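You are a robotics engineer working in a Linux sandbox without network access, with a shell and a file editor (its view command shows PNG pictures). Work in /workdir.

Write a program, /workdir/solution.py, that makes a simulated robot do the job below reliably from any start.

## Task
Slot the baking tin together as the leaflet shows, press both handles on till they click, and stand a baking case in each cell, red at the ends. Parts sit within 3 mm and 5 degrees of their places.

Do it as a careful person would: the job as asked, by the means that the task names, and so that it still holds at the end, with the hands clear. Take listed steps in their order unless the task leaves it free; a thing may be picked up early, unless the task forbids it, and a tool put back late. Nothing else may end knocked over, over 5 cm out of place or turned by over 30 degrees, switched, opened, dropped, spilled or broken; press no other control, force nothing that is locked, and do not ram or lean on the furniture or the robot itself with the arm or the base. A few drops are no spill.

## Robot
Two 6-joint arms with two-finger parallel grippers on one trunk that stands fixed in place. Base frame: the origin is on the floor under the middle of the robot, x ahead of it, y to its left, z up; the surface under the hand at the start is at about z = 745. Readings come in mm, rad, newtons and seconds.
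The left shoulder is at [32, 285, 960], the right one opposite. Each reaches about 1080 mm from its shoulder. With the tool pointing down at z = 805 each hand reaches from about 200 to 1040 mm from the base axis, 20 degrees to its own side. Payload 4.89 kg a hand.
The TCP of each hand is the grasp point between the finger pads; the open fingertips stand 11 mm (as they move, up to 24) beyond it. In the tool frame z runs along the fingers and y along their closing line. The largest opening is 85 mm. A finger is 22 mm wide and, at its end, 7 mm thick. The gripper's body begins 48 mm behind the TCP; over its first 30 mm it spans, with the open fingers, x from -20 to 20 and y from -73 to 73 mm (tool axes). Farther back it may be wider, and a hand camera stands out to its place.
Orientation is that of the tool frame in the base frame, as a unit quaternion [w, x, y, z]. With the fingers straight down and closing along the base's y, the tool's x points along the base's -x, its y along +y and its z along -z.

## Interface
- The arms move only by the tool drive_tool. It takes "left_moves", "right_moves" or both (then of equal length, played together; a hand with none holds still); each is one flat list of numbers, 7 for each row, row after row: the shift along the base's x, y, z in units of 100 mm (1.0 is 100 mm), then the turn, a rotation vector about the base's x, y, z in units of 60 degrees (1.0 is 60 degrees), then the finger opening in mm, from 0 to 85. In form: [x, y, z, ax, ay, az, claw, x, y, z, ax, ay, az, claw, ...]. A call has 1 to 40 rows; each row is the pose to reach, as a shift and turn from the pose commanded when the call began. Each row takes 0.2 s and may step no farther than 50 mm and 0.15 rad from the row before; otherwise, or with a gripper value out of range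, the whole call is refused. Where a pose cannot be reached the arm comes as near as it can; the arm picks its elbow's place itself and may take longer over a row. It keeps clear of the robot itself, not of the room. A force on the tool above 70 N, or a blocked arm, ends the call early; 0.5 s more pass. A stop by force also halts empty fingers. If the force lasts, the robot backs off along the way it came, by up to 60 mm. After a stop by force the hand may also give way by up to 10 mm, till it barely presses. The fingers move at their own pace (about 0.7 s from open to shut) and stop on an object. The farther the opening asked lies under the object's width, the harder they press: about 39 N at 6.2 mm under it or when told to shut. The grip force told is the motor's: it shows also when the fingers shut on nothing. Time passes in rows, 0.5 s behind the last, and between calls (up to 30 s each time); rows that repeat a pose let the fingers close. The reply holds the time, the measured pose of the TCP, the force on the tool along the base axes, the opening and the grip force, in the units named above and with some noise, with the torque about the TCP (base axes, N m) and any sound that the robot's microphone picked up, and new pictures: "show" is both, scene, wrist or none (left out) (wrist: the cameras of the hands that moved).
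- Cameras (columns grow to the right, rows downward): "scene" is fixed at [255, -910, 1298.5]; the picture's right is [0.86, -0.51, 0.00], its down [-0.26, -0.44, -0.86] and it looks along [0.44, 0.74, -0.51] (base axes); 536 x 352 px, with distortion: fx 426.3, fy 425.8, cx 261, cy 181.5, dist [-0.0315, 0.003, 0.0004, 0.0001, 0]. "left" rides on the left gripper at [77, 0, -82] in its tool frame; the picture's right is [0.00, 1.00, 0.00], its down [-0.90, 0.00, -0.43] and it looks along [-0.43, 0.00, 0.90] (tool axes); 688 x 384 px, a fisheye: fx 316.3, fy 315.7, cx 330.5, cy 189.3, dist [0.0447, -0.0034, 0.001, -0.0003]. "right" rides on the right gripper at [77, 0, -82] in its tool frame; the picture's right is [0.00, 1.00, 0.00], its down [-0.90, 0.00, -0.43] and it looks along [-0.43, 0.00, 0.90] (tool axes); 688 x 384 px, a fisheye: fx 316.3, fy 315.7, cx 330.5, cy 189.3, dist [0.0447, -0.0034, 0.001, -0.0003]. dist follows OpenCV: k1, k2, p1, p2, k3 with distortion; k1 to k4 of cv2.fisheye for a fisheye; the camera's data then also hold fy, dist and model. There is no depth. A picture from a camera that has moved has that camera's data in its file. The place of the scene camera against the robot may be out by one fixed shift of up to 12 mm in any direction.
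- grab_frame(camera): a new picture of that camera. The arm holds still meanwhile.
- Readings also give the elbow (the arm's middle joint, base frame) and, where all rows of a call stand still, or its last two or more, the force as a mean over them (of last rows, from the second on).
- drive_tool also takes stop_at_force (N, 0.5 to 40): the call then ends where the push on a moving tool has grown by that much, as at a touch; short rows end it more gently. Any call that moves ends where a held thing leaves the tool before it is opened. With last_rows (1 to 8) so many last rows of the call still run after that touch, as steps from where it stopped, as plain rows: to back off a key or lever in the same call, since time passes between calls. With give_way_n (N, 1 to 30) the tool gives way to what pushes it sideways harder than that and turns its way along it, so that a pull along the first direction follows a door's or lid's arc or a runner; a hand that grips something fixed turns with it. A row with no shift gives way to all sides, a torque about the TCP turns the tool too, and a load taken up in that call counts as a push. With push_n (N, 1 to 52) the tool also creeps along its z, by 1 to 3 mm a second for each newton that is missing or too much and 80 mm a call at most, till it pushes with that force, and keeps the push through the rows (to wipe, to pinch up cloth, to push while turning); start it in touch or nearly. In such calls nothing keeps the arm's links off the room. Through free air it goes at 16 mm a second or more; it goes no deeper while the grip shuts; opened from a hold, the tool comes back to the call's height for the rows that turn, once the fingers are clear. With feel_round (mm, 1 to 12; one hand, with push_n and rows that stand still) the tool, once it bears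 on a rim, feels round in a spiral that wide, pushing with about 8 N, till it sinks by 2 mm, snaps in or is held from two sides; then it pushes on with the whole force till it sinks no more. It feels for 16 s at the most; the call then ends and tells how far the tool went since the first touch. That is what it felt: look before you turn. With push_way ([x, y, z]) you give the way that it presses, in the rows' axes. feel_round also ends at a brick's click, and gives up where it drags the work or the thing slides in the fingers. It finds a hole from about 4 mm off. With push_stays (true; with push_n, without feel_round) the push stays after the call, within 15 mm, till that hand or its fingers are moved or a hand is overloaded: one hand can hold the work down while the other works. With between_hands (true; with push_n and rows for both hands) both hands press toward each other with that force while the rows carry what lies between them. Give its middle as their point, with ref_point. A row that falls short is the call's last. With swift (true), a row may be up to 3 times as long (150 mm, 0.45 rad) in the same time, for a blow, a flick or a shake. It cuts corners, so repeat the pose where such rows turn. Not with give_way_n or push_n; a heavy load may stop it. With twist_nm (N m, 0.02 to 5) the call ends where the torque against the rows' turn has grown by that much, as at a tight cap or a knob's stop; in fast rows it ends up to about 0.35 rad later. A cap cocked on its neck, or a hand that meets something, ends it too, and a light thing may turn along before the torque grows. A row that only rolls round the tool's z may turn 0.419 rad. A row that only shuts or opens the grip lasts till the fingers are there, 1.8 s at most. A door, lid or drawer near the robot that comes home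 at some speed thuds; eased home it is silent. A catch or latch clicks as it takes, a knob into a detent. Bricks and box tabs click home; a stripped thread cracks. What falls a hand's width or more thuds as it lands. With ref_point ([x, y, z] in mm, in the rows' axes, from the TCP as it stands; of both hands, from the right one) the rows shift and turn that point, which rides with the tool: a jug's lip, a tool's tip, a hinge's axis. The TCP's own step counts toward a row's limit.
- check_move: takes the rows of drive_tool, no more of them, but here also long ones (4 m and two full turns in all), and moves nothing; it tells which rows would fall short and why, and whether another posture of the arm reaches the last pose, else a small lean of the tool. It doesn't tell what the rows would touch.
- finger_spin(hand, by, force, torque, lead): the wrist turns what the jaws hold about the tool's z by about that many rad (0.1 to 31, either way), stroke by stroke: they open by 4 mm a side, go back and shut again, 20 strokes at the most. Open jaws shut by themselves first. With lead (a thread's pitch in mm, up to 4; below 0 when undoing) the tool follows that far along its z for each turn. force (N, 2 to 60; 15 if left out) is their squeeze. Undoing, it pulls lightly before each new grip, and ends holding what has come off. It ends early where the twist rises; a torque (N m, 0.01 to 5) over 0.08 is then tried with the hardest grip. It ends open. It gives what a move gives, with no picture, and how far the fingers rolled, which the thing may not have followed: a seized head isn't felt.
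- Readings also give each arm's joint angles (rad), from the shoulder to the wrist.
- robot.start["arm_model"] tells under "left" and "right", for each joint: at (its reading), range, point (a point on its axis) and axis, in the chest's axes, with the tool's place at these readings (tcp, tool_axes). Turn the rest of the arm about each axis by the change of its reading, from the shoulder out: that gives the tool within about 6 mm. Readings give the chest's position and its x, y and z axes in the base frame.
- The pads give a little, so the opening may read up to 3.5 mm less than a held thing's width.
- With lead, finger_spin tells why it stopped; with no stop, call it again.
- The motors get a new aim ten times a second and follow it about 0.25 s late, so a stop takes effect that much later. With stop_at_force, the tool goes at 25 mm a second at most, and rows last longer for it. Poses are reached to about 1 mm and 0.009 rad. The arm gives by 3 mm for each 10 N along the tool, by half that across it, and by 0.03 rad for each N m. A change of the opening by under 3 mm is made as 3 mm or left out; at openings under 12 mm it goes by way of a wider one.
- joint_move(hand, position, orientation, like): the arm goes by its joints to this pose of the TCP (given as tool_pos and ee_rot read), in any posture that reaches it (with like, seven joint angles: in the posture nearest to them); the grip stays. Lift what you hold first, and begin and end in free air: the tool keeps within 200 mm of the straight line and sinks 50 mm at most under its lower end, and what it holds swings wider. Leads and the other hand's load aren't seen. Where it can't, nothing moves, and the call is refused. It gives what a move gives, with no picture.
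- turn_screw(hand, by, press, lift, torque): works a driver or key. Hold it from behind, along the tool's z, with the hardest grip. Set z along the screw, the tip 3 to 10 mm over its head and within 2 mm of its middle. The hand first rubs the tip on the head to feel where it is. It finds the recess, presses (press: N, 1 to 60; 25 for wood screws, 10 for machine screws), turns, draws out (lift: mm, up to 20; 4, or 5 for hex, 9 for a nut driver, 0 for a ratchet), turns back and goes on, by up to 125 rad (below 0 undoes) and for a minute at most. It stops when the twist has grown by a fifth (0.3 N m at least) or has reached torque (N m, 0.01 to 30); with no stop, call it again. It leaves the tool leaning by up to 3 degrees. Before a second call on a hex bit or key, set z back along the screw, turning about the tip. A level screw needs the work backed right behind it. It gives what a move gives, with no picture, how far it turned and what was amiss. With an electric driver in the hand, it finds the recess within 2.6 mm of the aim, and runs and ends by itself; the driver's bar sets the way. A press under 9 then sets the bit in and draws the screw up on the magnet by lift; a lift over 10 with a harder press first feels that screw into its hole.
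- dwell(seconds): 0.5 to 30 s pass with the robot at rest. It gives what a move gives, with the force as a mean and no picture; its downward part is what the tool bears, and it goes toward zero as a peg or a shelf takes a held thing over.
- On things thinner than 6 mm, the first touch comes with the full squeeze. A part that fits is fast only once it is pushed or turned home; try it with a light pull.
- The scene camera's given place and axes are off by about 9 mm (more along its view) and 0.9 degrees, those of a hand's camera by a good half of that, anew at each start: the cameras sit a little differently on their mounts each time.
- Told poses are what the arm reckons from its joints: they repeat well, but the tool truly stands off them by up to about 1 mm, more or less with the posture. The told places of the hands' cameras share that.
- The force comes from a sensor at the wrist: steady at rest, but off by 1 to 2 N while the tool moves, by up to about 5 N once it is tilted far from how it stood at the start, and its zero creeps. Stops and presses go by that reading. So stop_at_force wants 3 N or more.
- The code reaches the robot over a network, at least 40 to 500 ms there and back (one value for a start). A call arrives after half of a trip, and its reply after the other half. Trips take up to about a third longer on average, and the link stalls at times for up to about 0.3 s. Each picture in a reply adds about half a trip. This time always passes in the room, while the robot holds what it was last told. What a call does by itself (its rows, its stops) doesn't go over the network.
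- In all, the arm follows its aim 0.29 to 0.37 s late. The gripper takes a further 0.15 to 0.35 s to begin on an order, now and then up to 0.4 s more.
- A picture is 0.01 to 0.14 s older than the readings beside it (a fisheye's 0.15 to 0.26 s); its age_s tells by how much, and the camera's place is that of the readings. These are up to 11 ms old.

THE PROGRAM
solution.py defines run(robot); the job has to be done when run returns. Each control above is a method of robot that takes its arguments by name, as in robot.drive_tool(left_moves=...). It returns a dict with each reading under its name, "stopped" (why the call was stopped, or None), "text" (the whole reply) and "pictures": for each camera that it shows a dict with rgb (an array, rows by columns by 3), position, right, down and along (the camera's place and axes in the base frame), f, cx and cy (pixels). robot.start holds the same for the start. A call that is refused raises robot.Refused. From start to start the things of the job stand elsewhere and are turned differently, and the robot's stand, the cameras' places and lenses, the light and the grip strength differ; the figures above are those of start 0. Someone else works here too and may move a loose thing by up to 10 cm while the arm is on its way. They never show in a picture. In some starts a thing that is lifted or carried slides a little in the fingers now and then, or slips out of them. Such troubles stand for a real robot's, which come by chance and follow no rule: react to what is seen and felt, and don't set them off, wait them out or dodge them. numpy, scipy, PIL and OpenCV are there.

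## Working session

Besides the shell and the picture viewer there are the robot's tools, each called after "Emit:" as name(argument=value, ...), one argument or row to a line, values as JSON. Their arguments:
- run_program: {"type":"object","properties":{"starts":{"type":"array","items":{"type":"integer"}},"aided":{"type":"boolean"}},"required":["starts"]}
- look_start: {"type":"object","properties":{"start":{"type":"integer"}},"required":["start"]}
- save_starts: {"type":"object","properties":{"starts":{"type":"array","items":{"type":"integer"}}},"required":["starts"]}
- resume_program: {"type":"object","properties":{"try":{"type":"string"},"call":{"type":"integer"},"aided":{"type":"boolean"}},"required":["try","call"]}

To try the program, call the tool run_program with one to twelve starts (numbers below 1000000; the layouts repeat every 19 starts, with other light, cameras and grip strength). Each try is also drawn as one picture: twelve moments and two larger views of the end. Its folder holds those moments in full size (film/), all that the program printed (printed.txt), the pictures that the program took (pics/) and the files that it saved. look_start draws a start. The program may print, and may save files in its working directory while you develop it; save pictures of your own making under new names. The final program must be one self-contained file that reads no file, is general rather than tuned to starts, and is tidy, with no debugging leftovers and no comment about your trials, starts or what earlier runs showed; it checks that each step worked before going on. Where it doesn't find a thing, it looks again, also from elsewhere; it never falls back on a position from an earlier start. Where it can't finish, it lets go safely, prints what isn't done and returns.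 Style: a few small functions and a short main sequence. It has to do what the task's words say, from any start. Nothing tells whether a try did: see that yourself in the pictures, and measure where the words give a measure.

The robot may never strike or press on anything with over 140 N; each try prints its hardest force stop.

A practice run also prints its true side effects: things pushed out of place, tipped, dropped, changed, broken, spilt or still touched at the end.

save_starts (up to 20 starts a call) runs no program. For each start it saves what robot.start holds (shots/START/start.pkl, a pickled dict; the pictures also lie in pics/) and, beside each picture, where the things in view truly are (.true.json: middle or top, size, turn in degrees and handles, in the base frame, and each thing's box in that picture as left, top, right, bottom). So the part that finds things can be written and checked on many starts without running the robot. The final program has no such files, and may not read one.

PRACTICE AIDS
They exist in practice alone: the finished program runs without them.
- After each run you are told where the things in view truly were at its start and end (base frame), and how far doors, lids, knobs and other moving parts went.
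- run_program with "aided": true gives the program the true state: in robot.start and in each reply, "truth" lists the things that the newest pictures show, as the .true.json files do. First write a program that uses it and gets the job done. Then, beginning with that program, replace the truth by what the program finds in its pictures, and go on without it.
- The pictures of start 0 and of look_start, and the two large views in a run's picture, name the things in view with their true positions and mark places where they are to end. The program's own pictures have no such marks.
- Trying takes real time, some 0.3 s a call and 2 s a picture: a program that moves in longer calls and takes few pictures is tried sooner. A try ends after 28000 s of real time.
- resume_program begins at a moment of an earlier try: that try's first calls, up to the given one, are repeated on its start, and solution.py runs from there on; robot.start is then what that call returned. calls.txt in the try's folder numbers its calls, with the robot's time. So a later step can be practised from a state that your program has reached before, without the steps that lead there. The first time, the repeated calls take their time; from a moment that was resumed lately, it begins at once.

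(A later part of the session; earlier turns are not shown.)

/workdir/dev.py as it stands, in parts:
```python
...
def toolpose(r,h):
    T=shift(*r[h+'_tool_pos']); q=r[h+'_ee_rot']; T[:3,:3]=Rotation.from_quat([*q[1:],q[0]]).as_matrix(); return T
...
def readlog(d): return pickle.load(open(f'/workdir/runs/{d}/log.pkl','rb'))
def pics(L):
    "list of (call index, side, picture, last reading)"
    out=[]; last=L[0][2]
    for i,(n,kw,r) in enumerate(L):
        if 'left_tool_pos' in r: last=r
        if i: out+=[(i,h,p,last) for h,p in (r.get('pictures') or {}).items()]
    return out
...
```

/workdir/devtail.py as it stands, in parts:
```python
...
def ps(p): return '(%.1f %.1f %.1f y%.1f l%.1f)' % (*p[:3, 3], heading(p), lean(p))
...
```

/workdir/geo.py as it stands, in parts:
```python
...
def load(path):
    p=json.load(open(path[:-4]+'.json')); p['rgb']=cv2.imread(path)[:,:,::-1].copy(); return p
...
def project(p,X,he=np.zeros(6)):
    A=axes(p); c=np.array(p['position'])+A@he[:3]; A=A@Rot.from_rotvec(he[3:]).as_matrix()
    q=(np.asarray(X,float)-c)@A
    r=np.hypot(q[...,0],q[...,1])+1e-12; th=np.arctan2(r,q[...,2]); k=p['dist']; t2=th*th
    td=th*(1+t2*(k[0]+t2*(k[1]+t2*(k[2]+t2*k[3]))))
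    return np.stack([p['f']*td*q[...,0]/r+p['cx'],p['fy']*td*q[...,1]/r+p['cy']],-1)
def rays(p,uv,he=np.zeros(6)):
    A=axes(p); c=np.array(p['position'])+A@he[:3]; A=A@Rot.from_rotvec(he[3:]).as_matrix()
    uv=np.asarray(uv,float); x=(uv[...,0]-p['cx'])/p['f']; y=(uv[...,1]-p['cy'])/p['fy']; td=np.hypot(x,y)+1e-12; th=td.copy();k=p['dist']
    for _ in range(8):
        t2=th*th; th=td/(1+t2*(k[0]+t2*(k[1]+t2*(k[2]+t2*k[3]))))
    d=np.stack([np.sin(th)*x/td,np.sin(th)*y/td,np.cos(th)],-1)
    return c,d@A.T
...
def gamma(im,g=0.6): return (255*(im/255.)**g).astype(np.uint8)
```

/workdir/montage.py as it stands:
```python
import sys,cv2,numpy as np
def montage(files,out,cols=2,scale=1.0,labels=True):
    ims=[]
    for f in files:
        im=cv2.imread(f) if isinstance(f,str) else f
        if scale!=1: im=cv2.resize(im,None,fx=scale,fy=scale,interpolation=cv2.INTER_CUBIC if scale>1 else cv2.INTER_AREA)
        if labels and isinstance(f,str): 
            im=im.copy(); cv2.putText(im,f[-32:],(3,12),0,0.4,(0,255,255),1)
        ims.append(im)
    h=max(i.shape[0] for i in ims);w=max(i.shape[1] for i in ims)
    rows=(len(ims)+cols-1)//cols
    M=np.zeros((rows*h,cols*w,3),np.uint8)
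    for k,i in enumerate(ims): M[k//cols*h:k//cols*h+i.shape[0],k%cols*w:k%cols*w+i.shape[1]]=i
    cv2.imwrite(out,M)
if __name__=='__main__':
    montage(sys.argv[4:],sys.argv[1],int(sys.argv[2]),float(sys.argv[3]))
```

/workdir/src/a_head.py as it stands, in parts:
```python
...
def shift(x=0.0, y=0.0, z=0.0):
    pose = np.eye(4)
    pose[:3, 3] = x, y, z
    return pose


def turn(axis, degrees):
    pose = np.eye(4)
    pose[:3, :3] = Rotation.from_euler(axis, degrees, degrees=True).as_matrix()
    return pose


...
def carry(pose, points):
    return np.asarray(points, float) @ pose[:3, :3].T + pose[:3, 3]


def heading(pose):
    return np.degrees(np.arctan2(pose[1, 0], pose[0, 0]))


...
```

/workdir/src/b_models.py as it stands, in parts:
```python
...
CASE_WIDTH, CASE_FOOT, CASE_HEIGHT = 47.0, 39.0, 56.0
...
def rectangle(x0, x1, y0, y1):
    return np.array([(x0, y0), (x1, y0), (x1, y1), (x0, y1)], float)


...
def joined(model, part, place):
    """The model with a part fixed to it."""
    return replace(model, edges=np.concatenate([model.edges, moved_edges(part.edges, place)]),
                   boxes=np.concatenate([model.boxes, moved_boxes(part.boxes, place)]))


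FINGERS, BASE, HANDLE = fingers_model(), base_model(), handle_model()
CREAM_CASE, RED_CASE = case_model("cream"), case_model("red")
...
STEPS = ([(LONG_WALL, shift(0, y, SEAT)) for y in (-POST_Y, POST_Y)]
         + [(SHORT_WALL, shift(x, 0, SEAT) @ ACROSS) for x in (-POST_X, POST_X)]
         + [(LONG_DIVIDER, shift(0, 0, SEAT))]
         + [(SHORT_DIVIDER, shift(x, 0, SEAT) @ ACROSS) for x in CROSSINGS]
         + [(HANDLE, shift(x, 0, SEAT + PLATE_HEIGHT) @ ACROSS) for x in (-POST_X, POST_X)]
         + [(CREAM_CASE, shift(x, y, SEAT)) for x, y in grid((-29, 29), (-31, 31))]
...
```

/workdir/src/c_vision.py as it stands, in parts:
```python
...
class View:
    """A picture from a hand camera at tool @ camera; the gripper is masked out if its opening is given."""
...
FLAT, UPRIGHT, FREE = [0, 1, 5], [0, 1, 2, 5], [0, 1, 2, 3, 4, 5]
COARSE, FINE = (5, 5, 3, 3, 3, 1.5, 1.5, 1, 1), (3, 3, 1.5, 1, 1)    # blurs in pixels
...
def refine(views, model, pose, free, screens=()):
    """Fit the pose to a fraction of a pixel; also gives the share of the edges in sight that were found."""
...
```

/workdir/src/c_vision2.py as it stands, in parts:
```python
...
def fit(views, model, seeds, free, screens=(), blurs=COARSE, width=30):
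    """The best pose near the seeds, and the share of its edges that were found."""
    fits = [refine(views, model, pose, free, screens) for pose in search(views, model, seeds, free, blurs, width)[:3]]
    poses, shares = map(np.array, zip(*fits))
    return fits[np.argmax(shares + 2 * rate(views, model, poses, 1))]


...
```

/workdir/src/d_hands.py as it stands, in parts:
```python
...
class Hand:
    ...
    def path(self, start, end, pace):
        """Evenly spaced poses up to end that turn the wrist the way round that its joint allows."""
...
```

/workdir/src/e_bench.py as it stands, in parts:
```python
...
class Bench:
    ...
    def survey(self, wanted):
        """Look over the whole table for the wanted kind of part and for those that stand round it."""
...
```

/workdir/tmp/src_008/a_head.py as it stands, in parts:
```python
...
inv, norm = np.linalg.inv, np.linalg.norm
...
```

```bash
cd /workdir && cat > tmp/c1.py <<'E'
exec(open('/workdir/dev.py').read())
L=readlog('008_start8'); S=pickle.load(open('runs/007_start8/survey.pkl','rb'))
P=pics(L)
for i,h,p,r in P:
    if i>298:
        tr=L[i][2].get('truth') or []
        print(i,h,np.round(toolpose(r,h)[:3,3]),round(r[h+'_finger_gap']),[(t['name'][0],t['centre'],t.get('turn_deg',t.get('turn'))) for t in tr if 'case' in t['name'] and abs(t['centre'][1])<100][:8])
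print(tr[0])
E
python3 tmp/c1.py | cut -c1-330 | awk '$3 ~ /\[/ ' | grep -v "1[01][0-9][0-9]\.\]" | head -70
```

```text
300 right [ 404. -353.  909.] 85 []
302 right [ 404. -264.  909.] 85 []
304 right [ 428. -305.  862.] 85 []
311 right [585. -10. 900.] 46 [('c', [586.0, -9.0, 861.0], None)]
319 right [560.  20. 895.] 85 [('c', [587.0, 29.0, 777.0], None)]
321 right [ 520. -435.  910.] 85 [('c', [587.0, 29.0, 777.0], None)]
323 right [ 520. -345.  910.] 85 [('c', [587.0, 29.0, 777.0], None)]
325 right [ 542. -384.  862.] 85 [('c', [587.0, 29.0, 777.0], None)]
349 right [ 588. -421.  911.] 85 [('c', [587.0, 29.0, 777.0], None)]
351 right [ 588. -330.  912.] 85 [('c', [587.0, 29.0, 777.0], None)]
353 right [ 612. -372.  862.] 85 [('c', [587.0, 29.0, 777.0], None)]
360 right [647. -11. 900.] 46 [('c', [587.0, 29.0, 777.0], None), ('c', [647.0, -10.0, 860.0], None)]
368 right [622.  20. 895.] 85 [('c', [584.0, 29.0, 777.0], None), ('c', [648.0, 28.0, 777.0], None)]
370 right [ 616. -250.  912.] 85 [('c', [584.0, 29.0, 777.0], None), ('c', [648.0, 28.0, 777.0], None)]
372 right [ 615. -160.  912.] 85 [('c', [584.0, 29.0, 777.0], None), ('c', [648.0, 28.0, 777.0], None)]
374 right [ 640. -202.  859.] 85 [('c', [584.0, 29.0, 777.0], None), ('c', [648.0, 28.0, 777.0], None)]
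381 right [585. -68. 900.] 46 [('c', [584.0, 29.0, 777.0], None), ('c', [648.0, 28.0, 777.0], None), ('c', [585.0, -69.0, 853.0], None)]
389 right [560. -37. 894.] 85 [('c', [584.0, 29.0, 777.0], None), ('c', [648.0, 28.0, 777.0], None), ('c', [585.0, -28.0, 777.0], None)]
391 right [ 520. -263.  906.] 85 [('c', [584.0, 29.0, 777.0], None), ('c', [648.0, 28.0, 777.0], None), ('c', [585.0, -28.0, 777.0], None)]
393 right [ 520. -173.  906.] 85 [('c', [584.0, 29.0, 777.0], None), ('c', [648.0, 28.0, 777.0], None), ('c', [585.0, -28.0, 777.0], None)]
395 right [ 542. -215.  862.] 85 [('c', [584.0, 29.0, 777.0], None), ('c', [648.0, 28.0, 777.0], None), ('c', [585.0, -28.0, 777.0], None)]
402 right [646. -68. 900.] 46 [('c', [584.0, 29.0, 777.0], None), ('c', [646.0, -68.0, 860.0], None), ('c', [648.0, 28.0, 777.0], None), ('c', [585.0, -28.0, 777.0], None)]
410 right [622. -38. 894.] 85 [('c', [584.0, 29.0, 777.0], None), ('c', [647.0, -30.0, 777.0], None), ('c', [648.0, 28.0, 777.0], None), ('c', [583.0, -28.0, 777.0], None)]
412 right [ 523. -336.  906.] 85 [('c', [584.0, 29.0, 777.0], None), ('c', [647.0, -30.0, 777.0], None), ('c', [648.0, 28.0, 777.0], None), ('c', [583.0, -28.0, 777.0], None)]
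414 right [ 523. -246.  907.] 85 [('c', [584.0, 29.0, 777.0], None), ('c', [647.0, -30.0, 777.0], None), ('c', [648.0, 28.0, 777.0], None), ('c', [583.0, -28.0, 777.0], None)]
416 right [ 546. -287.  858.] 85 [('c', [584.0, 29.0, 777.0], None), ('c', [647.0, -30.0, 777.0], None), ('c', [648.0, 28.0, 777.0], None), ('c', [583.0, -28.0, 777.0], None)]
423 right [586.  49. 900.] 46 [('r', [586.0, 48.0, 863.0], None), ('c', [584.0, 29.0, 777.0], None), ('c', [647.0, -30.0, 777.0], None), ('c', [648.0, 28.0, 777.0], None), ('c', [583.0, -28.0, 777.0], None)]
431 right [562.  79. 895.] 85 [('r', [587.0, 88.0, 777.0], None), ('c', [584.0, 29.0, 777.0], None), ('c', [647.0, -30.0, 777.0], None), ('c', [648.0, 28.0, 777.0], None), ('c', [583.0, -28.0, 777.0], None)]
433 right [ 459. -179.  895.] 85 [('r', [587.0, 88.0, 777.0], None), ('c', [584.0, 29.0, 777.0], None), ('c', [647.0, -30.0, 777.0], None), ('c', [648.0, 28.0, 777.0], None), ('c', [583.0, -28.0, 777.0], None)]
435 right [459. -89. 895.] 85 [('r', [587.0, 88.0, 777.0], None), ('c', [584.0, 29.0, 777.0], None), ('c', [647.0, -30.0, 777.0], None), ('c', [648.0, 28.0, 777.0], None), ('c', [583.0, -28.0, 777.0], None)]
437 right [ 479. -148.  846.] 85 [('r', [587.0, 88.0, 777.0], None), ('c', [584.0, 29.0, 777.0], None), ('c', [647.0, -30.0, 777.0], None), ('c', [648.0, 28.0, 777.0], None), ('c', [583.0, -28.0, 777.0], None)]
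445 left [577. -48. 965.] 85 [('r', [587.0, 88.0, 777.0], None), ('c', [584.0, 29.0, 777.0], None), ('c', [647.0, -30.0, 777.0], None), ('c', [648.0, 28.0, 777.0], None), ('c', [583.0, -28.0, 777.0], None)]
453 left [648.  48. 902.] 46 [('r', [648.0, 49.0, 862.0], None), ('r', [587.0, 88.0, 777.0], None), ('c', [584.0, 29.0, 777.0], None), ('c', [647.0, -30.0, 777.0], None), ('c', [648.0, 28.0, 777.0], None), ('c', [583.0, -28.0, 777.0], None)]
461 left [624.  78. 895.] 85 [('r', [649.0, 86.0, 777.0], None), ('r', [584.0, 88.0, 777.0], None), ('c', [584.0, 29.0, 777.0], None), ('c', [647.0, -30.0, 777.0], None), ('c', [648.0, 28.0, 777.0], None), ('c', [583.0, -28.0, 777.0], None)]
467 left [624.  79. 894.] 85 [('r', [649.0, 86.0, 777.0], None), ('r', [584.0, 88.0, 777.0], None), ('c', [584.0, 29.0, 777.0], None), ('c', [647.0, -30.0, 777.0], None), ('c', [648.0, 28.0, 777.0], None), ('c', [583.0, -28.0, 777.0], None)]
470 right [ 443. -433.  911.] 85 [('r', [649.0, 86.0, 777.0], None), ('r', [584.0, 88.0, 777.0], None), ('c', [584.0, 29.0, 777.0], None), ('c', [647.0, -30.0, 777.0], None), ('c', [648.0, 28.0, 777.0], None), ('c', [583.0, -28.0, 777.0], None)]
472 right [ 443. -343.  911.] 85 [('r', [649.0, 86.0, 777.0], None), ('r', [584.0, 88.0, 777.0], None), ('c', [584.0, 29.0, 777.0], None), ('c', [647.0, -30.0, 777.0], None), ('c', [648.0, 28.0, 777.0], None), ('c', [583.0, -28.0, 777.0], None)]
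474 right [ 466. -385.  859.] 85 [('r', [649.0, 86.0, 777.0], None), ('r', [584.0, 88.0, 777.0], None), ('c', [584.0, 29.0, 777.0], None), ('c', [647.0, -30.0, 777.0], None), ('c', [648.0, 28.0, 777.0], None), ('c', [583.0, -28.0, 777.0], None)]
481 right [ 583. -125.  899.] 46 [('r', [649.0, 86.0, 777.0], None), ('r', [584.0, 88.0, 777.0], None), ('c', [584.0, 29.0, 777.0], None), ('c', [647.0, -30.0, 777.0], None), ('c', [648.0, 28.0, 777.0], None), ('c', [583.0, -28.0, 777.0], None)]
489 right [558. -95. 894.] 85 [('r', [649.0, 86.0, 777.0], None), ('r', [584.0, 88.0, 777.0], None), ('c', [584.0, 29.0, 777.0], None), ('c', [647.0, -30.0, 777.0], None), ('c', [648.0, 28.0, 777.0], None), ('c', [583.0, -28.0, 777.0], None), ('r', [584.0, -86.0, 777.0], None)]
495 right [558. -96. 895.] 85 [('r', [649.0, 86.0, 777.0], None), ('r', [584.0, 88.0, 777.0], None), ('c', [584.0, 29.0, 777.0], None), ('c', [647.0, -30.0, 777.0], None), ('c', [648.0, 28.0, 777.0], None), ('c', [583.0, -28.0, 777.0], None), ('r', [584.0, -86.0, 777.0], None)]
497 right [ 714. -301.  910.] 85 [('r', [649.0, 86.0, 777.0], None), ('r', [584.0, 88.0, 777.0], None), ('c', [584.0, 29.0, 777.0], None), ('c', [647.0, -30.0, 777.0], None), ('c', [648.0, 28.0, 777.0], None), ('c', [583.0, -28.0, 777.0], None), ('r', [584.0, -86.0, 777.0], None)]
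499 right [ 715. -210.  909.] 85 [('r', [649.0, 86.0, 777.0], None), ('r', [584.0, 88.0, 777.0], None), ('c', [584.0, 29.0, 777.0], None), ('c', [647.0, -30.0, 777.0], None), ('c', [648.0, 28.0, 777.0], None), ('c', [583.0, -28.0, 777.0], None), ('r', [584.0, -86.0, 777.0], None)]
501 right [ 739. -251.  859.] 85 [('r', [649.0, 86.0, 777.0], None), ('r', [584.0, 88.0, 777.0], None), ('c', [584.0, 29.0, 777.0], None), ('c', [647.0, -30.0, 777.0], None), ('c', [648.0, 28.0, 777.0], None), ('c', [583.0, -28.0, 777.0], None), ('r', [584.0, -86.0, 777.0], None)]
508 right [ 646. -127.  899.] 46 [('r', [649.0, 86.0, 777.0], None), ('r', [584.0, 88.0, 777.0], None), ('c', [584.0, 29.0, 777.0], None), ('c', [647.0, -30.0, 777.0], None), ('c', [648.0, 28.0, 777.0], None), ('c', [583.0, -28.0, 777.0], None), ('r', [584.0, -86.0, 777.0], None)]
516 right [620. -96. 894.] 85 [('r', [649.0, 86.0, 777.0], None), ('r', [584.0, 88.0, 777.0], None), ('c', [584.0, 29.0, 777.0], None), ('c', [647.0, -30.0, 777.0], None), ('c', [648.0, 28.0, 777.0], None), ('c', [583.0, -28.0, 777.0], None), ('r', [581.0, -87.0, 777.0], None)]
```

```bash
cd /workdir && cat > tmp/c2.py <<'E'
exec(open('/workdir/dev.py').read())
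L=readlog('008_start8')
for a,b in ((360,367),(402,409),(453,460),(508,515)):
  for i in range(a,b):
    n,kw,r=L[i]
    if n=='drive_tool':
        h='left' if 'left_moves' in kw else 'right'; m=kw[h+'_moves']
        print(i,h,len(m)//7,'claw',m[-1],np.round(toolpose(r,h)[:3,3],1),'gap',r[h+'_finger_gap'],'F',r[h+'_contact_force'],r['stopped'],[(t['centre']) for t in (r.get('truth') or []) if 'case' in t['name'] and abs(t['centre'][1])<100][:3])
  print()
E
python3 tmp/c2.py | cut -c1-260; python3 - <<'E'
import cv2,glob
fs=sorted(glob.glob('/workdir/runs/008_start8/film/*.png')); print(cv2.imread(fs[0]).shape)
im=cv2.imread('/workdir/start0/pics/000_left.png'); print(im.shape)
cv2.imwrite('/workdir/tmp/v.png',cv2.resize((255*(im[230:384,130:540]/255.)**.5).astype('uint8'),None,fx=3,fy=3,interpolation=cv2.INTER_CUBIC))
E
```

```text
361 right 6 claw 44.0 [647.6  27.2 896.3] gap 46.4 F [-1.0, 0.0, -0.4] None [[587.0, 29.0, 777.0], [648.0, 28.0, 857.0]]
362 right 3 claw 44.0 [647.6  27.1 888.7] gap 46.4 F [-1.0, 0.2, -0.1] None [[587.0, 29.0, 777.0], [648.0, 28.0, 849.0]]
363 right 38 claw 44.0 [647.6  27.6 815.6] gap 46.4 F [-1.0, 0.4, 0.5] stopped in row 38 (right hand): the force on the tool changed by as much as was asked; the commanded pose now lies on the row's line, as far along as the tool got [[587.0, 29.0, 777.0], [64
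364 right 3 claw 54.4 [647.7  27.6 815.7] gap 54.7 F [-0.8, 0.2, 0.1] None [[584.0, 29.0, 777.0], [648.0, 28.0, 777.0]]
365 right 5 claw 54.4 [647.9  27.7 841. ] gap 54.7 F [-0.4, 0.5, -0.4] None [[584.0, 29.0, 777.0], [648.0, 28.0, 777.0]]
366 right 3 claw 54.4 [647.6  27.6 856.7] gap 54.7 F [-0.9, 0.8, -0.9] None [[584.0, 29.0, 777.0], [648.0, 28.0, 777.0]]

403 right 6 claw 44.0 [646.3 -30.2 897.3] gap 46.4 F [-0.9, 0.0, -0.2] None [[584.0, 29.0, 777.0], [647.0, -29.0, 858.0], [648.0, 28.0, 777.0]]
404 right 3 claw 44.0 [646.4 -30.5 889.8] gap 46.4 F [-0.4, 0.6, 0.3] None [[584.0, 29.0, 777.0], [647.0, -29.0, 850.0], [648.0, 28.0, 777.0]]
405 right 38 claw 44.0 [646.9 -29.9 816.4] gap 46.4 F [-1.1, 1.4, 3.8] None [[584.0, 29.0, 777.0], [647.0, -29.0, 777.0], [648.0, 28.0, 777.0]]
406 right 3 claw 54.4 [646.8 -30.6 814.9] gap 54.7 F [-0.6, 0.7, 0.3] None [[584.0, 29.0, 777.0], [647.0, -30.0, 777.0], [648.0, 28.0, 777.0]]
407 right 5 claw 54.4 [646.9 -30.6 839.5] gap 54.7 F [-0.2, 0.6, -0.7] None [[584.0, 29.0, 777.0], [647.0, -30.0, 777.0], [648.0, 28.0, 777.0]]
408 right 3 claw 54.4 [647.  -30.6 856.9] gap 54.7 F [-0.8, 0.8, -0.8] None [[584.0, 29.0, 777.0], [647.0, -30.0, 777.0], [648.0, 28.0, 777.0]]

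454 left 6 claw 44.0 [648.8  84.8 898.3] gap 46.4 F [-0.6, -1.2, 0.0] None [[650.0, 86.0, 859.0], [587.0, 88.0, 777.0], [584.0, 29.0, 777.0]]
455 left 3 claw 44.0 [649.2  84.5 889.9] gap 46.4 F [-0.7, -0.8, 0.7] None [[650.0, 86.0, 850.0], [587.0, 88.0, 777.0], [584.0, 29.0, 777.0]]
456 left 38 claw 44.0 [649.4  85.2 816.3] gap 46.4 F [-0.4, -1.1, 3.7] None [[650.0, 86.0, 777.0], [587.0, 88.0, 777.0], [584.0, 29.0, 777.0]]
457 left 3 claw 54.4 [648.6  84.8 815.5] gap 54.7 F [-0.7, -1.0, 1.1] None [[649.0, 86.0, 777.0], [584.0, 88.0, 777.0], [584.0, 29.0, 777.0]]
458 left 5 claw 54.4 [648.4  84.8 839.6] gap 54.7 F [-0.6, -0.9, -0.3] None [[649.0, 86.0, 777.0], [584.0, 88.0, 777.0], [584.0, 29.0, 777.0]]
459 left 3 claw 54.4 [648.6  84.8 857.1] gap 54.7 F [-0.8, -0.7, -0.4] None [[649.0, 86.0, 777.0], [584.0, 88.0, 777.0], [584.0, 29.0, 777.0]]

509 right 6 claw 44.0 [645.6 -87.3 893.8] gap 46.4 F [-1.0, 0.5, -0.3] None [[649.0, 86.0, 777.0], [584.0, 88.0, 777.0], [584.0, 29.0, 777.0]]
510 right 3 claw 44.0 [645.2 -87.5 886. ] gap 46.4 F [-1.5, 0.8, 0.0] None [[649.0, 86.0, 777.0], [584.0, 88.0, 777.0], [584.0, 29.0, 777.0]]
511 right 38 claw 44.0 [645.4 -86.9 813.1] gap 46.4 F [-0.9, 0.5, 0.2] stopped in row 38 (right hand): the force on the tool changed by as much as was asked; the commanded pose now lies on the row's line, as far along as the tool got [[649.0, 86.0, 777.0], [58
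512 right 3 claw 54.4 [645.4 -86.9 813.3] gap 54.7 F [-0.4, 0.2, 0.3] None [[649.0, 86.0, 777.0], [584.0, 88.0, 777.0], [584.0, 29.0, 777.0]]
513 right 5 claw 54.4 [645.4 -87.  837.9] gap 54.7 F [-0.9, 0.8, -0.1] None [[649.0, 86.0, 777.0], [584.0, 88.0, 777.0], [584.0, 29.0, 777.0]]
514 right 3 claw 54.4 [645.  -87.  856.7] gap 54.7 F [-1.3, 0.6, -0.7] None [[649.0, 86.0, 777.0], [584.0, 88.0, 777.0], [584.0, 29.0, 777.0]]

(400, 640, 3)
(384, 688, 3)
```

View /workdir/tmp/v.png

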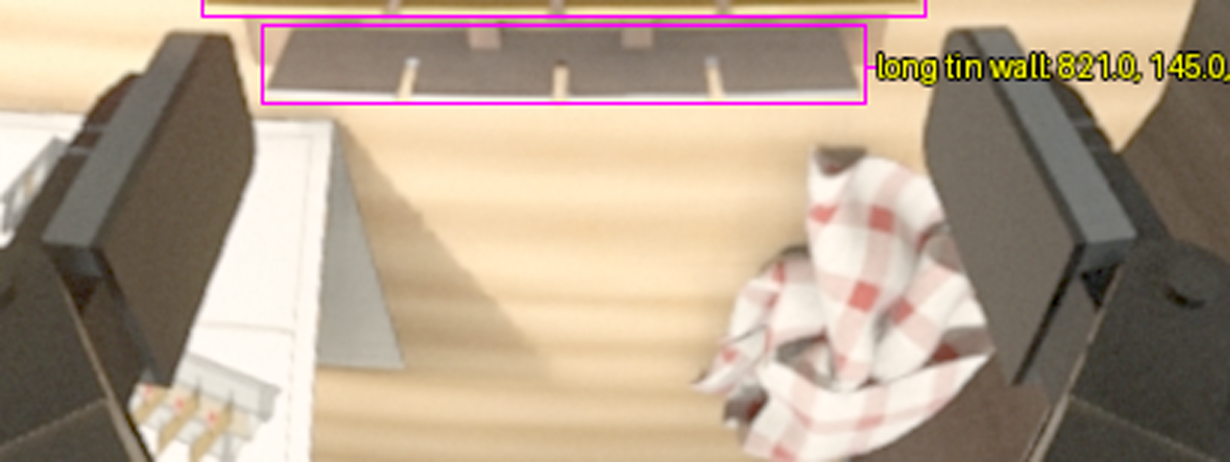

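```bash
cd /workdir
cat > tmp/c3.py <<'E'
exec(open('/workdir/dev.py').read())
def note(*a): pass
L=readlog('008_start8'); S=pickle.load(open('runs/007_start8/survey.pkl','rb'))
P={i:(h,p,r) for i,h,p,r in pics(L)}
def V(i):
    h,p,r=P[i]; return View(p,toolpose(r,h),S[h]['camera'],r[h+'_finger_gap'],S[h]['white'])
def tr(i): return [t for t in L[i][2]['truth'] if 'case' in t['name']]
print(tr(302)[0])
def variant(m,k):
    if k==0: return m
    half=CASE_WIDTH/2; q=[turn('z',a) for a in (0,90,180,270)]
    outline=np.concatenate([carry(x,[(half,half-3.5,0),(half-3.5,half,0)])[:,:2] for x in q])
    if k==1:
        e=m.edges.copy(); top=e[:,0,2]>55.9; e[top,0,:2]*=(half-0.5)/half; return replace(m,edges=e)
    if k==2:
        e=m.edges.copy(); top=e[:,0,2]>55.9; f=e[top].copy(); f[:,0,:2]*=(half-1.1)/half; return replace(m,edges=np.r_[e,f])
sets={'close':[(300,302),(321,323),(349,351),(370,372),(391,393),(412,414),(470,472),(497,499)],'hover':[(304,),(353,),(374,),(395,),(416,),(474,),(501,)]}
for k in (0,1,2):
  for name,ss in sets.items():
    E=[];Z=[];Sh=[]
    for ids in ss:
        vs=[V(i) for i in ids]; c=np.mean([v.tool[:3,3] for v in vs],0)
        t=min(tr(ids[-1]),key=lambda t:norm(np.array(t['centre'][:2])-c[:2]-[24*(len(ids)-1),0]))
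        m=variant(CREAM_CASE if 'cream' in t['name'] else RED_CASE,k)
        T=shift(*t['centre'][:2],755)@turn('z',t['turn'] if 'turn' in t else t['yaw_deg'])
        p,s=fit(vs,m,[T],FLAT,(),FINE); q,s2=fit(vs,m,[T],UPRIGHT,(),FINE)
        E.append(np.r_[p[:2,3]-T[:2,3],(heading(p)-heading(T)+45)%90-45]); Z.append(q[2,3]-755); Sh.append(s)
    E=np.array(E); print(k,name,'mean',E.mean(0),'rms',E.std(0),'z',np.array(Z),'share',np.array(Sh))
E
python3 tmp/c3.py
```

```text
{'name': 'red baking case', 'centre': [483.0, -129.0, 767.0], 'size': [47.0, 47.0, 56.0], 'yaw': 165.0, 'tilt': 87, 'foot_top_z': [742.0, 792.0]}Traceback (most recent call last):
  File "/workdir/tmp/c3.py", line 25, in <module>
    T=shift(*t['centre'][:2],755)@turn('z',t['turn'] if 'turn' in t else t['yaw_deg'])
                                                                         ~^^^^^^^^^^^
KeyError: 'yaw_deg'
```

```bash
cd /workdir && sed -i "s/t\['turn'\] if 'turn' in t else t\['yaw_deg'\]/t['yaw']/" tmp/c3.py && python3 tmp/c3.py
```

```text
{'name': 'red baking case', 'centre': [483.0, -129.0, 767.0], 'size': [47.0, 47.0, 56.0], 'yaw': 165.0, 'tilt': 87, 'foot_top_z': [742.0, 792.0]}
0 close mean [-0.63 -1.31  0.06] rms [0.41 2.83 0.62] z [ 0.99  1.16  1.05 -3.1   1.29 -2.47 -2.23 -8.18] share [0.69 0.66 0.66 0.62 0.68 0.61 0.59 0.43]
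0 hover mean [-0.59 -1.46  0.4 ] rms [0.67 2.65 0.65] z [-1.21  1.21 -1.71 -1.13 -1.8  -1.55 -1.38] share [0.6  0.61 0.56 0.68 0.65 0.55 0.39]
1 close mean [-0.43 -1.57  0.93] rms [0.9  2.17 1.64] z [ 2.33  2.52  2.47  0.25  2.25 -1.05 -0.85 -4.4 ] share [0.6  0.65 0.65 0.68 0.62 0.81 0.72 0.44]
1 hover mean [-0.46 -1.88  0.07] rms [0.76 3.01 0.81] z [ 0.38  0.22 -1.    0.47 -0.39  0.01 -2.51] share [0.64 0.6  0.53 0.69 0.71 0.73 0.45]
2 close mean [-0.56 -1.06  0.85] rms [0.75 2.37 0.96] z [ 0.47  0.74  0.8   0.74  0.    0.3   0.35 -5.57] share [0.68 0.63 0.66 0.62 0.7  0.67 0.68 0.49]
2 hover mean [-0.32 -1.66  0.59] rms [0.98 3.08 0.36] z [ 0.67  1.07  0.98  0.62  1.24 -1.5  -1.88] share [0.62 0.65 0.64 0.68 0.66 0.54 0.51]
```

```bash
cd /workdir && sed -i 's/,(497,499)\]/]/; s/,(501,)\]/]/' tmp/c3.py && cat >> tmp/c3.py <<'E'
# seated
tin=BASE
for m,pl in STEPS[:10]: tin=joined(tin,m,pl)
Tt=shift(616.1,1.2,745)@turn('z',-90.9)
idx=sorted(P)
for k in (0,2):
  t2=tin
  for (m,pl),i in zip(STEPS[10:],(319,368,389,410,431,467,495,516)):
    v=V(i); v.pose
    tp,ts=refine([v],t2,Tt,FLAT,[(Tt@pl,m.boxes)])
    p,s=fit([v],variant(m,k),[tp@pl],FLAT,[(tp,t2.boxes)],FINE)
    t=min(tr(i),key=lambda t:norm(np.array(t['centre'][:2])-(Tt@pl)[:2,3]))
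    print(k,i,ps(tp),round(ts,2),'case',p[:2,3],round(heading(p),1),round(s,2),'true',t['centre'][:2],t['yaw'],'err',p[:2,3]-t['centre'][:2])
    t2=joined(t2,m,pl)
E
python3 tmp/c3.py
```

```text
{'name': 'red baking case', 'centre': [483.0, -129.0, 767.0], 'size': [47.0, 47.0, 56.0], 'yaw': 165.0, 'tilt': 87, 'foot_top_z': [742.0, 792.0]}
0 close mean [-0.56 -0.24  0.16] rms [0.39 0.23 0.6 ] z [ 0.99  1.16  1.05 -3.1   1.29 -2.47 -2.23] share [0.69 0.66 0.66 0.62 0.68 0.61 0.59]
0 hover mean [-0.81 -0.4   0.51] rms [0.26 0.22 0.54] z [-1.21 -1.19 -1.71 -1.05 -1.8  -1.55] share [0.6  0.6  0.55 0.68 0.65 0.55]
1 close mean [-0.85 -0.39  0.37] rms [0.81 0.36 0.47] z [ 2.33  2.52  2.47 -0.46  2.22 -1.05 -0.85] share [0.65 0.65 0.65 0.59 0.67 0.81 0.73]
1 hover mean [-0.79 -0.58 -0.45] rms [0.24 0.36 0.98] z [ 0.42  0.28  1.65  0.52 -0.39  0.01] share [0.64 0.6  0.57 0.69 0.71 0.73]
2 close mean [-0.81 -0.17  0.49] rms [0.34 0.12 0.31] z [0.44 0.68 0.84 0.69 0.1  0.3  0.34] share [0.68 0.63 0.66 0.63 0.7  0.67 0.68]
2 hover mean [-0.71 -0.37  0.7 ] rms [0.31 0.22 0.55] z [ 0.68  1.08  0.99  0.63 -1.89 -1.45] share [0.62 0.64 0.64 0.68 0.66 0.51]
0 319 (616.29 1.04 745.00 | yaw -90.85 lean 0.00) 0.87 case [588.02  30.05] -90.6 0.66 true [587.0, 29.0] -1.0 err [1.02 1.05]
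0 368 (615.86 0.94 745.00 | yaw -90.86 lean 0.00) 0.77 case [648.05  28.9 ] -88.0 0.58 true [648.0, 28.0] -1.0 err [0.05 0.9 ]
0 389 (615.93 1.19 745.00 | yaw -90.85 lean 0.00) 0.76 case [584.94 -27.64] -91.4 0.63 true [585.0, -28.0] -1.0 err [-0.06  0.36]
0 410 (616.20 0.88 745.00 | yaw -90.94 lean 0.00) 0.75 case [646.96 -29.21] -90.1 0.67 true [647.0, -30.0] 0.0 err [-0.04  0.79]
0 431 (616.48 1.32 745.00 | yaw -90.77 lean 0.00) 0.69 case [587.38  88.43] -91.3 0.71 true [587.0, 88.0] 179.0 err [0.38 0.43]
0 467 (616.55 0.92 745.00 | yaw -91.02 lean 0.00) 0.57 case [649.67  86.65] -89.2 0.68 true [649.0, 86.0] -91.0 err [0.67 0.65]
0 495 (616.12 1.37 745.00 | yaw -90.83 lean 0.00) 0.7 case [583.93 -86.17] -90.9 0.72 true [584.0, -86.0] -1.0 err [-0.07 -0.17]
0 516 (615.44 1.04 745.00 | yaw -90.79 lean 0.00) 0.6 case [646.11 -87.17] -87.8 0.62 true [647.0, -30.0] 0.0 err [ -0.89 -57.17]
2 319 (616.29 1.04 745.00 | yaw -90.85 lean 0.00) 0.87 case [587.55  29.73] -88.5 0.65 true [587.0, 29.0] -1.0 err [0.55 0.73]
2 368 (615.86 0.94 745.00 | yaw -90.86 lean 0.00) 0.77 case [648.48  28.93] -87.9 0.58 true [648.0, 28.0] -1.0 err [0.48 0.93]
2 389 (615.93 1.19 745.00 | yaw -90.85 lean 0.00) 0.76 case [584.74 -27.91] -91.8 0.68 true [585.0, -28.0] -1.0 err [-0.26  0.09]
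2 410 (616.20 0.88 745.00 | yaw -90.94 lean 0.00) 0.75 case [646.88 -29.82] -90.7 0.67 true [647.0, -30.0] 0.0 err [-0.12  0.18]
2 431 (616.48 1.32 745.00 | yaw -90.77 lean 0.00) 0.69 case [587.04  88.15] -91.7 0.79 true [587.0, 88.0] 179.0 err [0.04 0.15]
2 467 (616.55 0.92 745.00 | yaw -91.02 lean 0.00) 0.57 case [649.13  85.99] -91.8 0.75 true [649.0, 86.0] -91.0 err [ 0.13 -0.01]
2 495 (616.12 1.37 745.00 | yaw -90.83 lean 0.00) 0.7 case [583.76 -86.23] -91.2 0.8 true [584.0, -86.0] -1.0 err [-0.24 -0.23]
2 516 (615.44 1.04 745.00 | yaw -90.79 lean 0.00) 0.6 case [645.37 -87.38] -91.1 0.78 true [647.0, -30.0] 0.0 err [ -1.63 -57.38]
```

```bash
cd /workdir && ls -t tmp | head -150 | tr '\n' ' '; grep -il leaflet tmp/*.py *.py; cat shots/0/pics/000_scene.true.json | head -c 1500; python3 -c "
import json;d=json.load(open('/workdir/shots/0/pics/000_scene.true.json'));print(d.keys())"
```

```text
c3.py v.png c2.py c1.py o.png leaf.py g2_0.pkl g2_0.txt g2_1.txt g2.py g1_0.pkl g1_0.txt g1_1.pkl g1_1.txt g1.py h2.py dropview.py inh2.py inhand.txt hook_drops.py src_008 h1.py inhand.py show.py Ra.pkl Rb.pkl t11.py t10.py b.png a.png t13.py t12.py t9.py t8.py e_task_v2.py e_task_v1.py t7.py o2 o1 t6.py cal.pkl t3.py t5.py t4.py t2.py t1.py col.py m.py {"time_s": 0.0, "things": [{"name": "tin base", "centre": [687.0, -166.0, 773.0], "size": [272.0, 156.0, 56.0], "yaw": -92.0, "tilt": 0, "foot_top_z": [745.0, 801.0], "box": [204, 157, 315, 243]}, {"name": "long tin wall", "centre": [743.0, 145.0, 777.0], "size": [226.0, 3.0, 44.0], "yaw": -90.0, "tilt": 0, "foot_top_z": [755.0, 799.0], "box": [202, 121, 238, 162]}, {"name": "long tin wall", "centre": [821.0, 145.0, 777.0], "size": [226.0, 3.0, 44.0], "yaw": -90.0, "tilt": 0, "foot_top_z": [755.0, 799.0], "box": [224, 116, 263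, 155]}, {"name": "short tin wall", "centre": [548.0, 145.0, 777.0], "size": [110.0, 3.0, 44.0], "yaw": -90.0, "tilt": 0, "foot_top_z": [755.0, 799.0], "box": [146, 142, 163, 171]}, {"name": "short tin wall", "centre": [626.0, 145.0, 777.0], "size": [110.0, 3.0, 44.0], "yaw": -90.0, "tilt": 0, "foot_top_z": [755.0, 799.0], "box": [173, 136, 191, 165]}, {"name": "long divider", "centre": [782.0, 145.0, 777.0], "size": [260.0, 3.0, 44.0], "yaw": -90.0, "tilt": 0, "foot_top_z": [755.0, 799.0], "box": [211, 116, 253, 159]}, {"name": "short divider", "centre": [587.0, 145.0, 777.0], "size": [144.0, 3.0, 44.0], "yaw": -90.0, "tilt": 0, "foot_top_z": [755.0, 799.0], "box": [158, 137, 179, 171]}, {"name": "short divider", "centre": [665.0, 145.0, 777.0], "size": [144.0, 3.0, 44.0], "yaw": -90.0, "tilt": 0, "foot_top_z": [755.0, 799.0], "box": [183, 131, 206, 163]}, {"name": "short divider", "centre": [704.0, 145.0, 777.0], "size": [144.0, 3.0, 44.0], "yaw": -90.dict_keys(['time_s', 'things'])
```

```bash
cd /workdir && ls runs/002_start0/pics runs/003_start0/pics pics start0/pics | head -80; cat geo.py | head -60; cat montage.py
```

```text
pics:

runs/002_start0/pics:
000_left.json
000_left.png
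000_right.json
000_right.png
000_scene.json
000_scene.png
003_right.json
003_right.png
006_right.json
006_right.png
008_right.json
008_right.png
010_right.json
010_right.png
013_right.json
013_right.png
016_right.json
016_right.png
019_right.json
019_right.png
021_right.json
021_right.png
023_right.json
023_right.png
027_right.json
027_right.png
030_right.json
030_right.png
034_left.json
034_left.png
036_left.json
036_left.png
038_left.json
038_left.png
041_left.json
041_left.png

runs/003_start0/pics:
000_left.json
000_left.png
000_right.json
000_right.png
000_scene.json
000_scene.png
005_right.json
005_right.png
007_right.json
007_right.png
010_right.json
010_right.png
012_right.json
012_right.png
015_right.json
015_right.png
017_right.json
017_right.png
020_right.json
020_right.png
022_right.json
022_right.png
025_right.json
025_right.png
027_right.json
027_right.png
030_right.json
030_right.png
032_right.json
032_right.png
034_right.json
034_right.png
037_right.json
037_right.png
039_right.json
039_right.png
042_right.json
042_right.png
045_right.json
import numpy as np, cv2, json
from scipy.spatial.transform import Rotation as Rot
def load(path):
    p=json.load(open(path[:-4]+'.json')); p['rgb']=cv2.imread(path)[:,:,::-1].copy(); return p
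def axes(p):
    A=np.array([p['right'],p['down'],p['along']],float).T
    return Rot.from_matrix(A).as_matrix()
def project(p,X,he=np.zeros(6)):
    A=axes(p); c=np.array(p['position'])+A@he[:3]; A=A@Rot.from_rotvec(he[3:]).as_matrix()
    q=(np.asarray(X,float)-c)@A
    r=np.hypot(q[...,0],q[...,1])+1e-12; th=np.arctan2(r,q[...,2]); k=p['dist']; t2=th*th
    td=th*(1+t2*(k[0]+t2*(k[1]+t2*(k[2]+t2*k[3]))))
    return np.stack([p['f']*td*q[...,0]/r+p['cx'],p['fy']*td*q[...,1]/r+p['cy']],-1)
def rays(p,uv,he=np.zeros(6)):
    A=axes(p); c=np.array(p['position'])+A@he[:3]; A=A@Rot.from_rotvec(he[3:]).as_matrix()
    uv=np.asarray(uv,float); x=(uv[...,0]-p['cx'])/p['f']; y=(uv[...,1]-p['cy'])/p['fy']; td=np.hypot(x,y)+1e-12; th=td.copy();k=p['dist']
    for _ in range(8):
        t2=th*th; th=td/(1+t2*(k[0]+t2*(k[1]+t2*(k[2]+t2*k[3]))))
    d=np.stack([np.sin(th)*x/td,np.sin(th)*y/td,np.cos(th)],-1)
    return c,d@A.T
def onplane(p,uv,z,he=np.zeros(6)):
    c,d=rays(p,uv,he); return c+d*((z-c[2])/d[...,2])[...,None]
def rectify(p,o,ex,ey,xr,yr,s,he=np.zeros(6),grid=None):
    xs=np.arange(xr[0],xr[1],1/s); ys=np.arange(yr[1],yr[0],-1/s)
    X=np.array(o,float)+xs[None,:,None]*np.array(ex,float)+ys[:,None,None]*np.array(ey,float)
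    uv=project(p,X,he).astype(np.float32)
    im=cv2.remap(p['rgb'],uv[...,0],uv[...,1],cv2.INTER_CUBIC)[:,:,::-1].copy()
    if grid:
        for x in np.arange(np.ceil(xr[0]/grid)*grid,xr[1],grid):
            u=int(round((x-xr[0])*s)); cv2.line(im,(u,0),(u,8),(0,255,0),1); cv2.putText(im,'%d'%x,(u+2,18),0,.35,(0,255,0),1)
            for y in np.arange(np.ceil(yr[0]/grid)*grid,yr[1],grid): cv2.circle(im,(u,int(round((yr[1]-y)*s))),1,(0,255,0),-1)
        for y in np.arange(np.ceil(yr[0]/grid)*grid,yr[1],grid):
            v=int(round((yr[1]-y)*s)); cv2.putText(im,'%d'%y,(2,v+4),0,.35,(0,255,0),1)
    return im
def gamma(im,g=0.6): return (255*(im/255.)**g).astype(np.uint8)
import sys,cv2,numpy as np
def montage(files,out,cols=2,scale=1.0,labels=True):
    ims=[]
    for f in files:
        im=cv2.imread(f) if isinstance(f,str) else f
        if scale!=1: im=cv2.resize(im,None,fx=scale,fy=scale,interpolation=cv2.INTER_CUBIC if scale>1 else cv2.INTER_AREA)
        if labels and isinstance(f,str): 
            im=im.copy(); cv2.putText(im,f[-32:],(3,12),0,0.4,(0,255,255),1)
        ims.append(im)
    h=max(i.shape[0] for i in ims);w=max(i.shape[1] for i in ims)
    rows=(len(ims)+cols-1)//cols
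    M=np.zeros((rows*h,cols*w,3),np.uint8)
    for k,i in enumerate(ims): M[k//cols*h:k//cols*h+i.shape[0],k%cols*w:k%cols*w+i.shape[1]]=i
    cv2.imwrite(out,M)
if __name__=='__main__':
    montage(sys.argv[4:],sys.argv[1],int(sys.argv[2]),float(sys.argv[3]))
```

```bash
cd /workdir && python3 montage.py tmp/v.png 4 0.45 $(ls runs/002_start0/pics/0[0-9][1-9]*.png runs/002_start0/pics/0[1-9]0*.png | sort)
```

```text
(no output)
```

View /workdir/tmp/v.png

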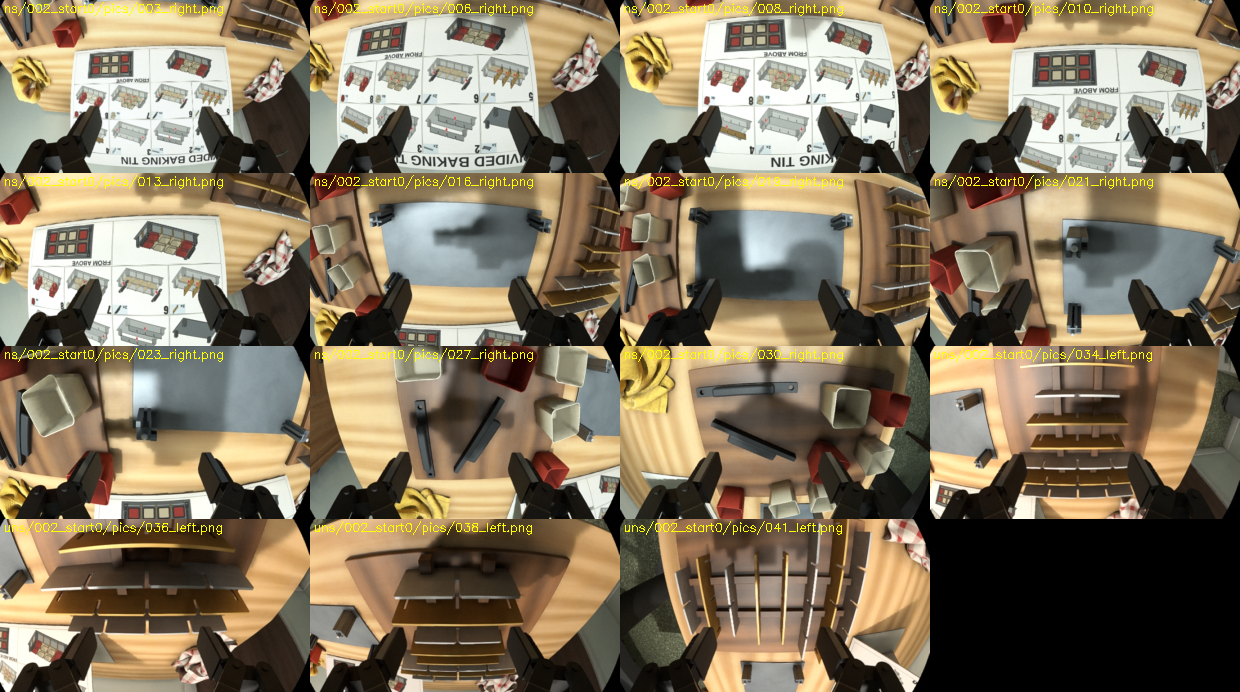

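```bash
cd /workdir && cat > tmp/lf.py <<'E'
import sys; sys.path.insert(0,'/workdir')
from geo import *
from scipy.optimize import minimize
p=load('runs/002_start0/pics/010_right.png')
# undistort to a pinhole view aimed at the plan
c,d=rays(p,[[275,138]]); z=d[0]; x=np.array(p['right'],float); x-=z*(x@z); x/=np.linalg.norm(x); y=np.cross(z,x)
u,v=np.meshgrid(np.arange(-600,600),np.arange(-380,380)); F=2300
X=c+(u[...,None]*x+v[...,None]*y+F*z)
uv=project(p,X).astype(np.float32); im=cv2.remap(p['rgb'],uv[...,0],uv[...,1],cv2.INTER_LANCZOS4)[:,:,::-1].copy()
g=cv2.GaussianBlur(im,(0,0),2).max(2); m=(g<170).astype(np.uint8)
m=cv2.morphologyEx(m,cv2.MORPH_OPEN,np.ones((15,15)))
cs,_=cv2.findContours(m,cv2.RETR_EXTERNAL,cv2.CHAIN_APPROX_NONE); C=max(cs,key=cv2.contourArea)
q=cv2.approxPolyDP(C,25,True)[:,0].astype(float); print(q)
C=C[:,0].astype(float); lines=[]
for i in range(4):
    a,b=q[i],q[(i+1)%4]; t=(C-a)@(b-a)/np.sum((b-a)**2); dist=abs(np.cross(b-a,C-a))/np.linalg.norm(b-a)
    P=C[(t>.1)&(t<.9)&(dist<15)]; vx,vy,x0,y0=cv2.fitLine(P.astype(np.float32),cv2.DIST_HUBER,0,.01,.01).ravel(); lines.append(np.cross([x0,y0,1],[x0+vx,y0+vy,1]))
Q=np.array([np.cross(lines[i-1],lines[i]) for i in range(4)]); Q=Q[:,:2]/Q[:,2:]
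s=4; mid=Q.mean(0); T=np.sign(Q-mid)*[136,78]*s+[600,380]
H=cv2.getPerspectiveTransform(Q.astype(np.float32),T.astype(np.float32)); o=cv2.warpPerspective(im,H,(1200,760))
o=gamma(o,.7)
for x in (-87,-29,29,87):
  for y in (-31,31):
    cv2.rectangle(o,(int(600+(x-23.5)*s),int(380+(y-23.5)*s)),(int(600+(x+23.5)*s),int(380+(y+23.5)*s)),(0,255,0),1)
for x in (-120,-58,0,58,120): cv2.line(o,(600+x*s,30),(600+x*s,150),(255,255,0),1)
for y in (-62,0,62): cv2.line(o,(20,380+y*s),(140,380+y*s),(255,255,0),1)
cv2.imwrite('tmp/v.png',o)
E
python3 tmp/lf.py
```

```text
[[1199.  174.]
 [ 287.  217.]
 [ 237.  759.]
 [1199.  759.]]/workdir/tmp/lf.py:16: DeprecationWarning: Arrays of 2-dimensional vectors are deprecated. Use arrays of 3-dimensional vectors instead. (deprecated in NumPy 2.0)
  a,b=q[i],q[(i+1)%4]; t=(C-a)@(b-a)/np.sum((b-a)**2); dist=abs(np.cross(b-a,C-a))/np.linalg.norm(b-a)
```

View /workdir/tmp/v.png

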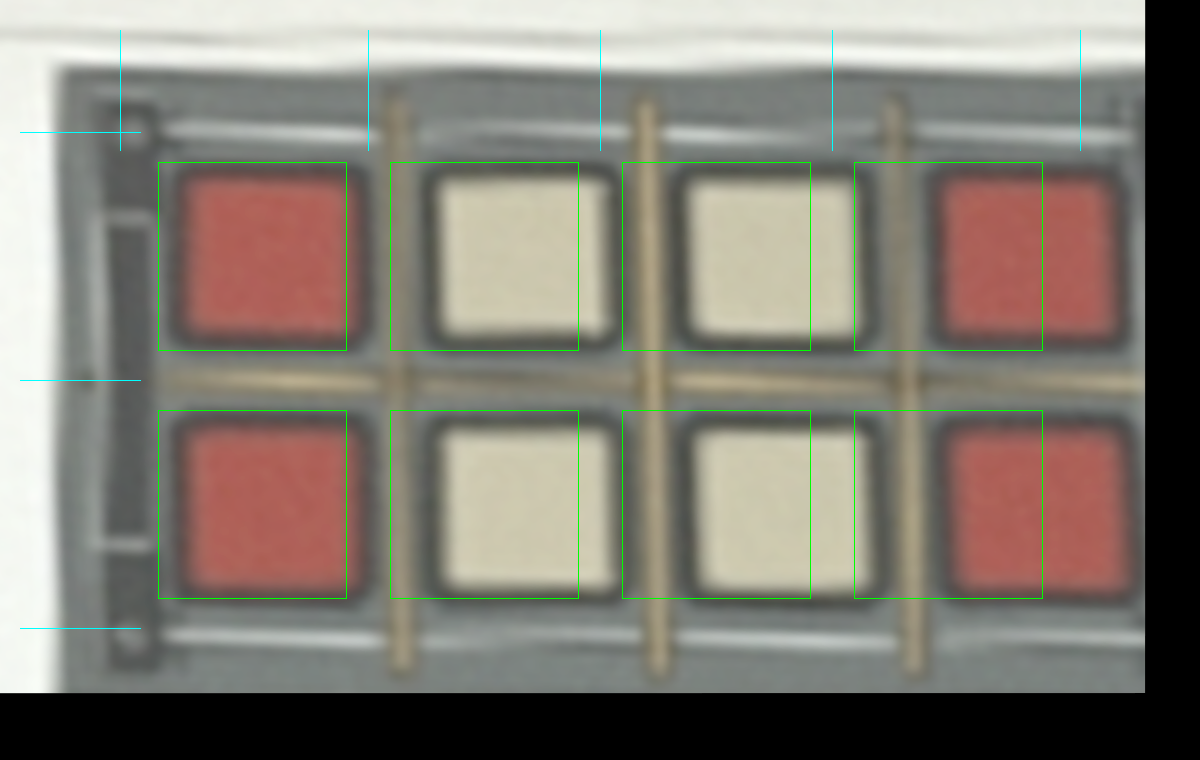

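```bash
cd /workdir && sed -i 's/\[\[275,138\]\]/[[300,160]]/; s/F=2300/F=1500/' tmp/lf.py && cat >> tmp/lf.py <<'E'
f=o.astype(float); red=(f[...,2]-f[...,1]>40); cream=(f[...,1]>190)&(f[...,2]-f[...,0]>15)
for m in (red,cream):
    m=cv2.morphologyEx(m.astype(np.uint8),cv2.MORPH_OPEN,np.ones((21,21))); n,l,st,c=cv2.connectedComponentsWithStats(m)
    print(np.round((c[1:][st[1:,4]>9000]-[600,380])/s,1).tolist())
E
python3 tmp/lf.py 2>/dev/null
```

```text
[[921. 140.]
 [271. 168.]
 [247. 530.]
 [936. 523.]]
[[-86.8, -31.2], [86.7, -31.2], [-87.0, 30.7], [86.7, 30.8]]
[[-28.9, -31.3], [28.5, -30.4], [28.8, 30.8], [-29.1, 30.9]]
```

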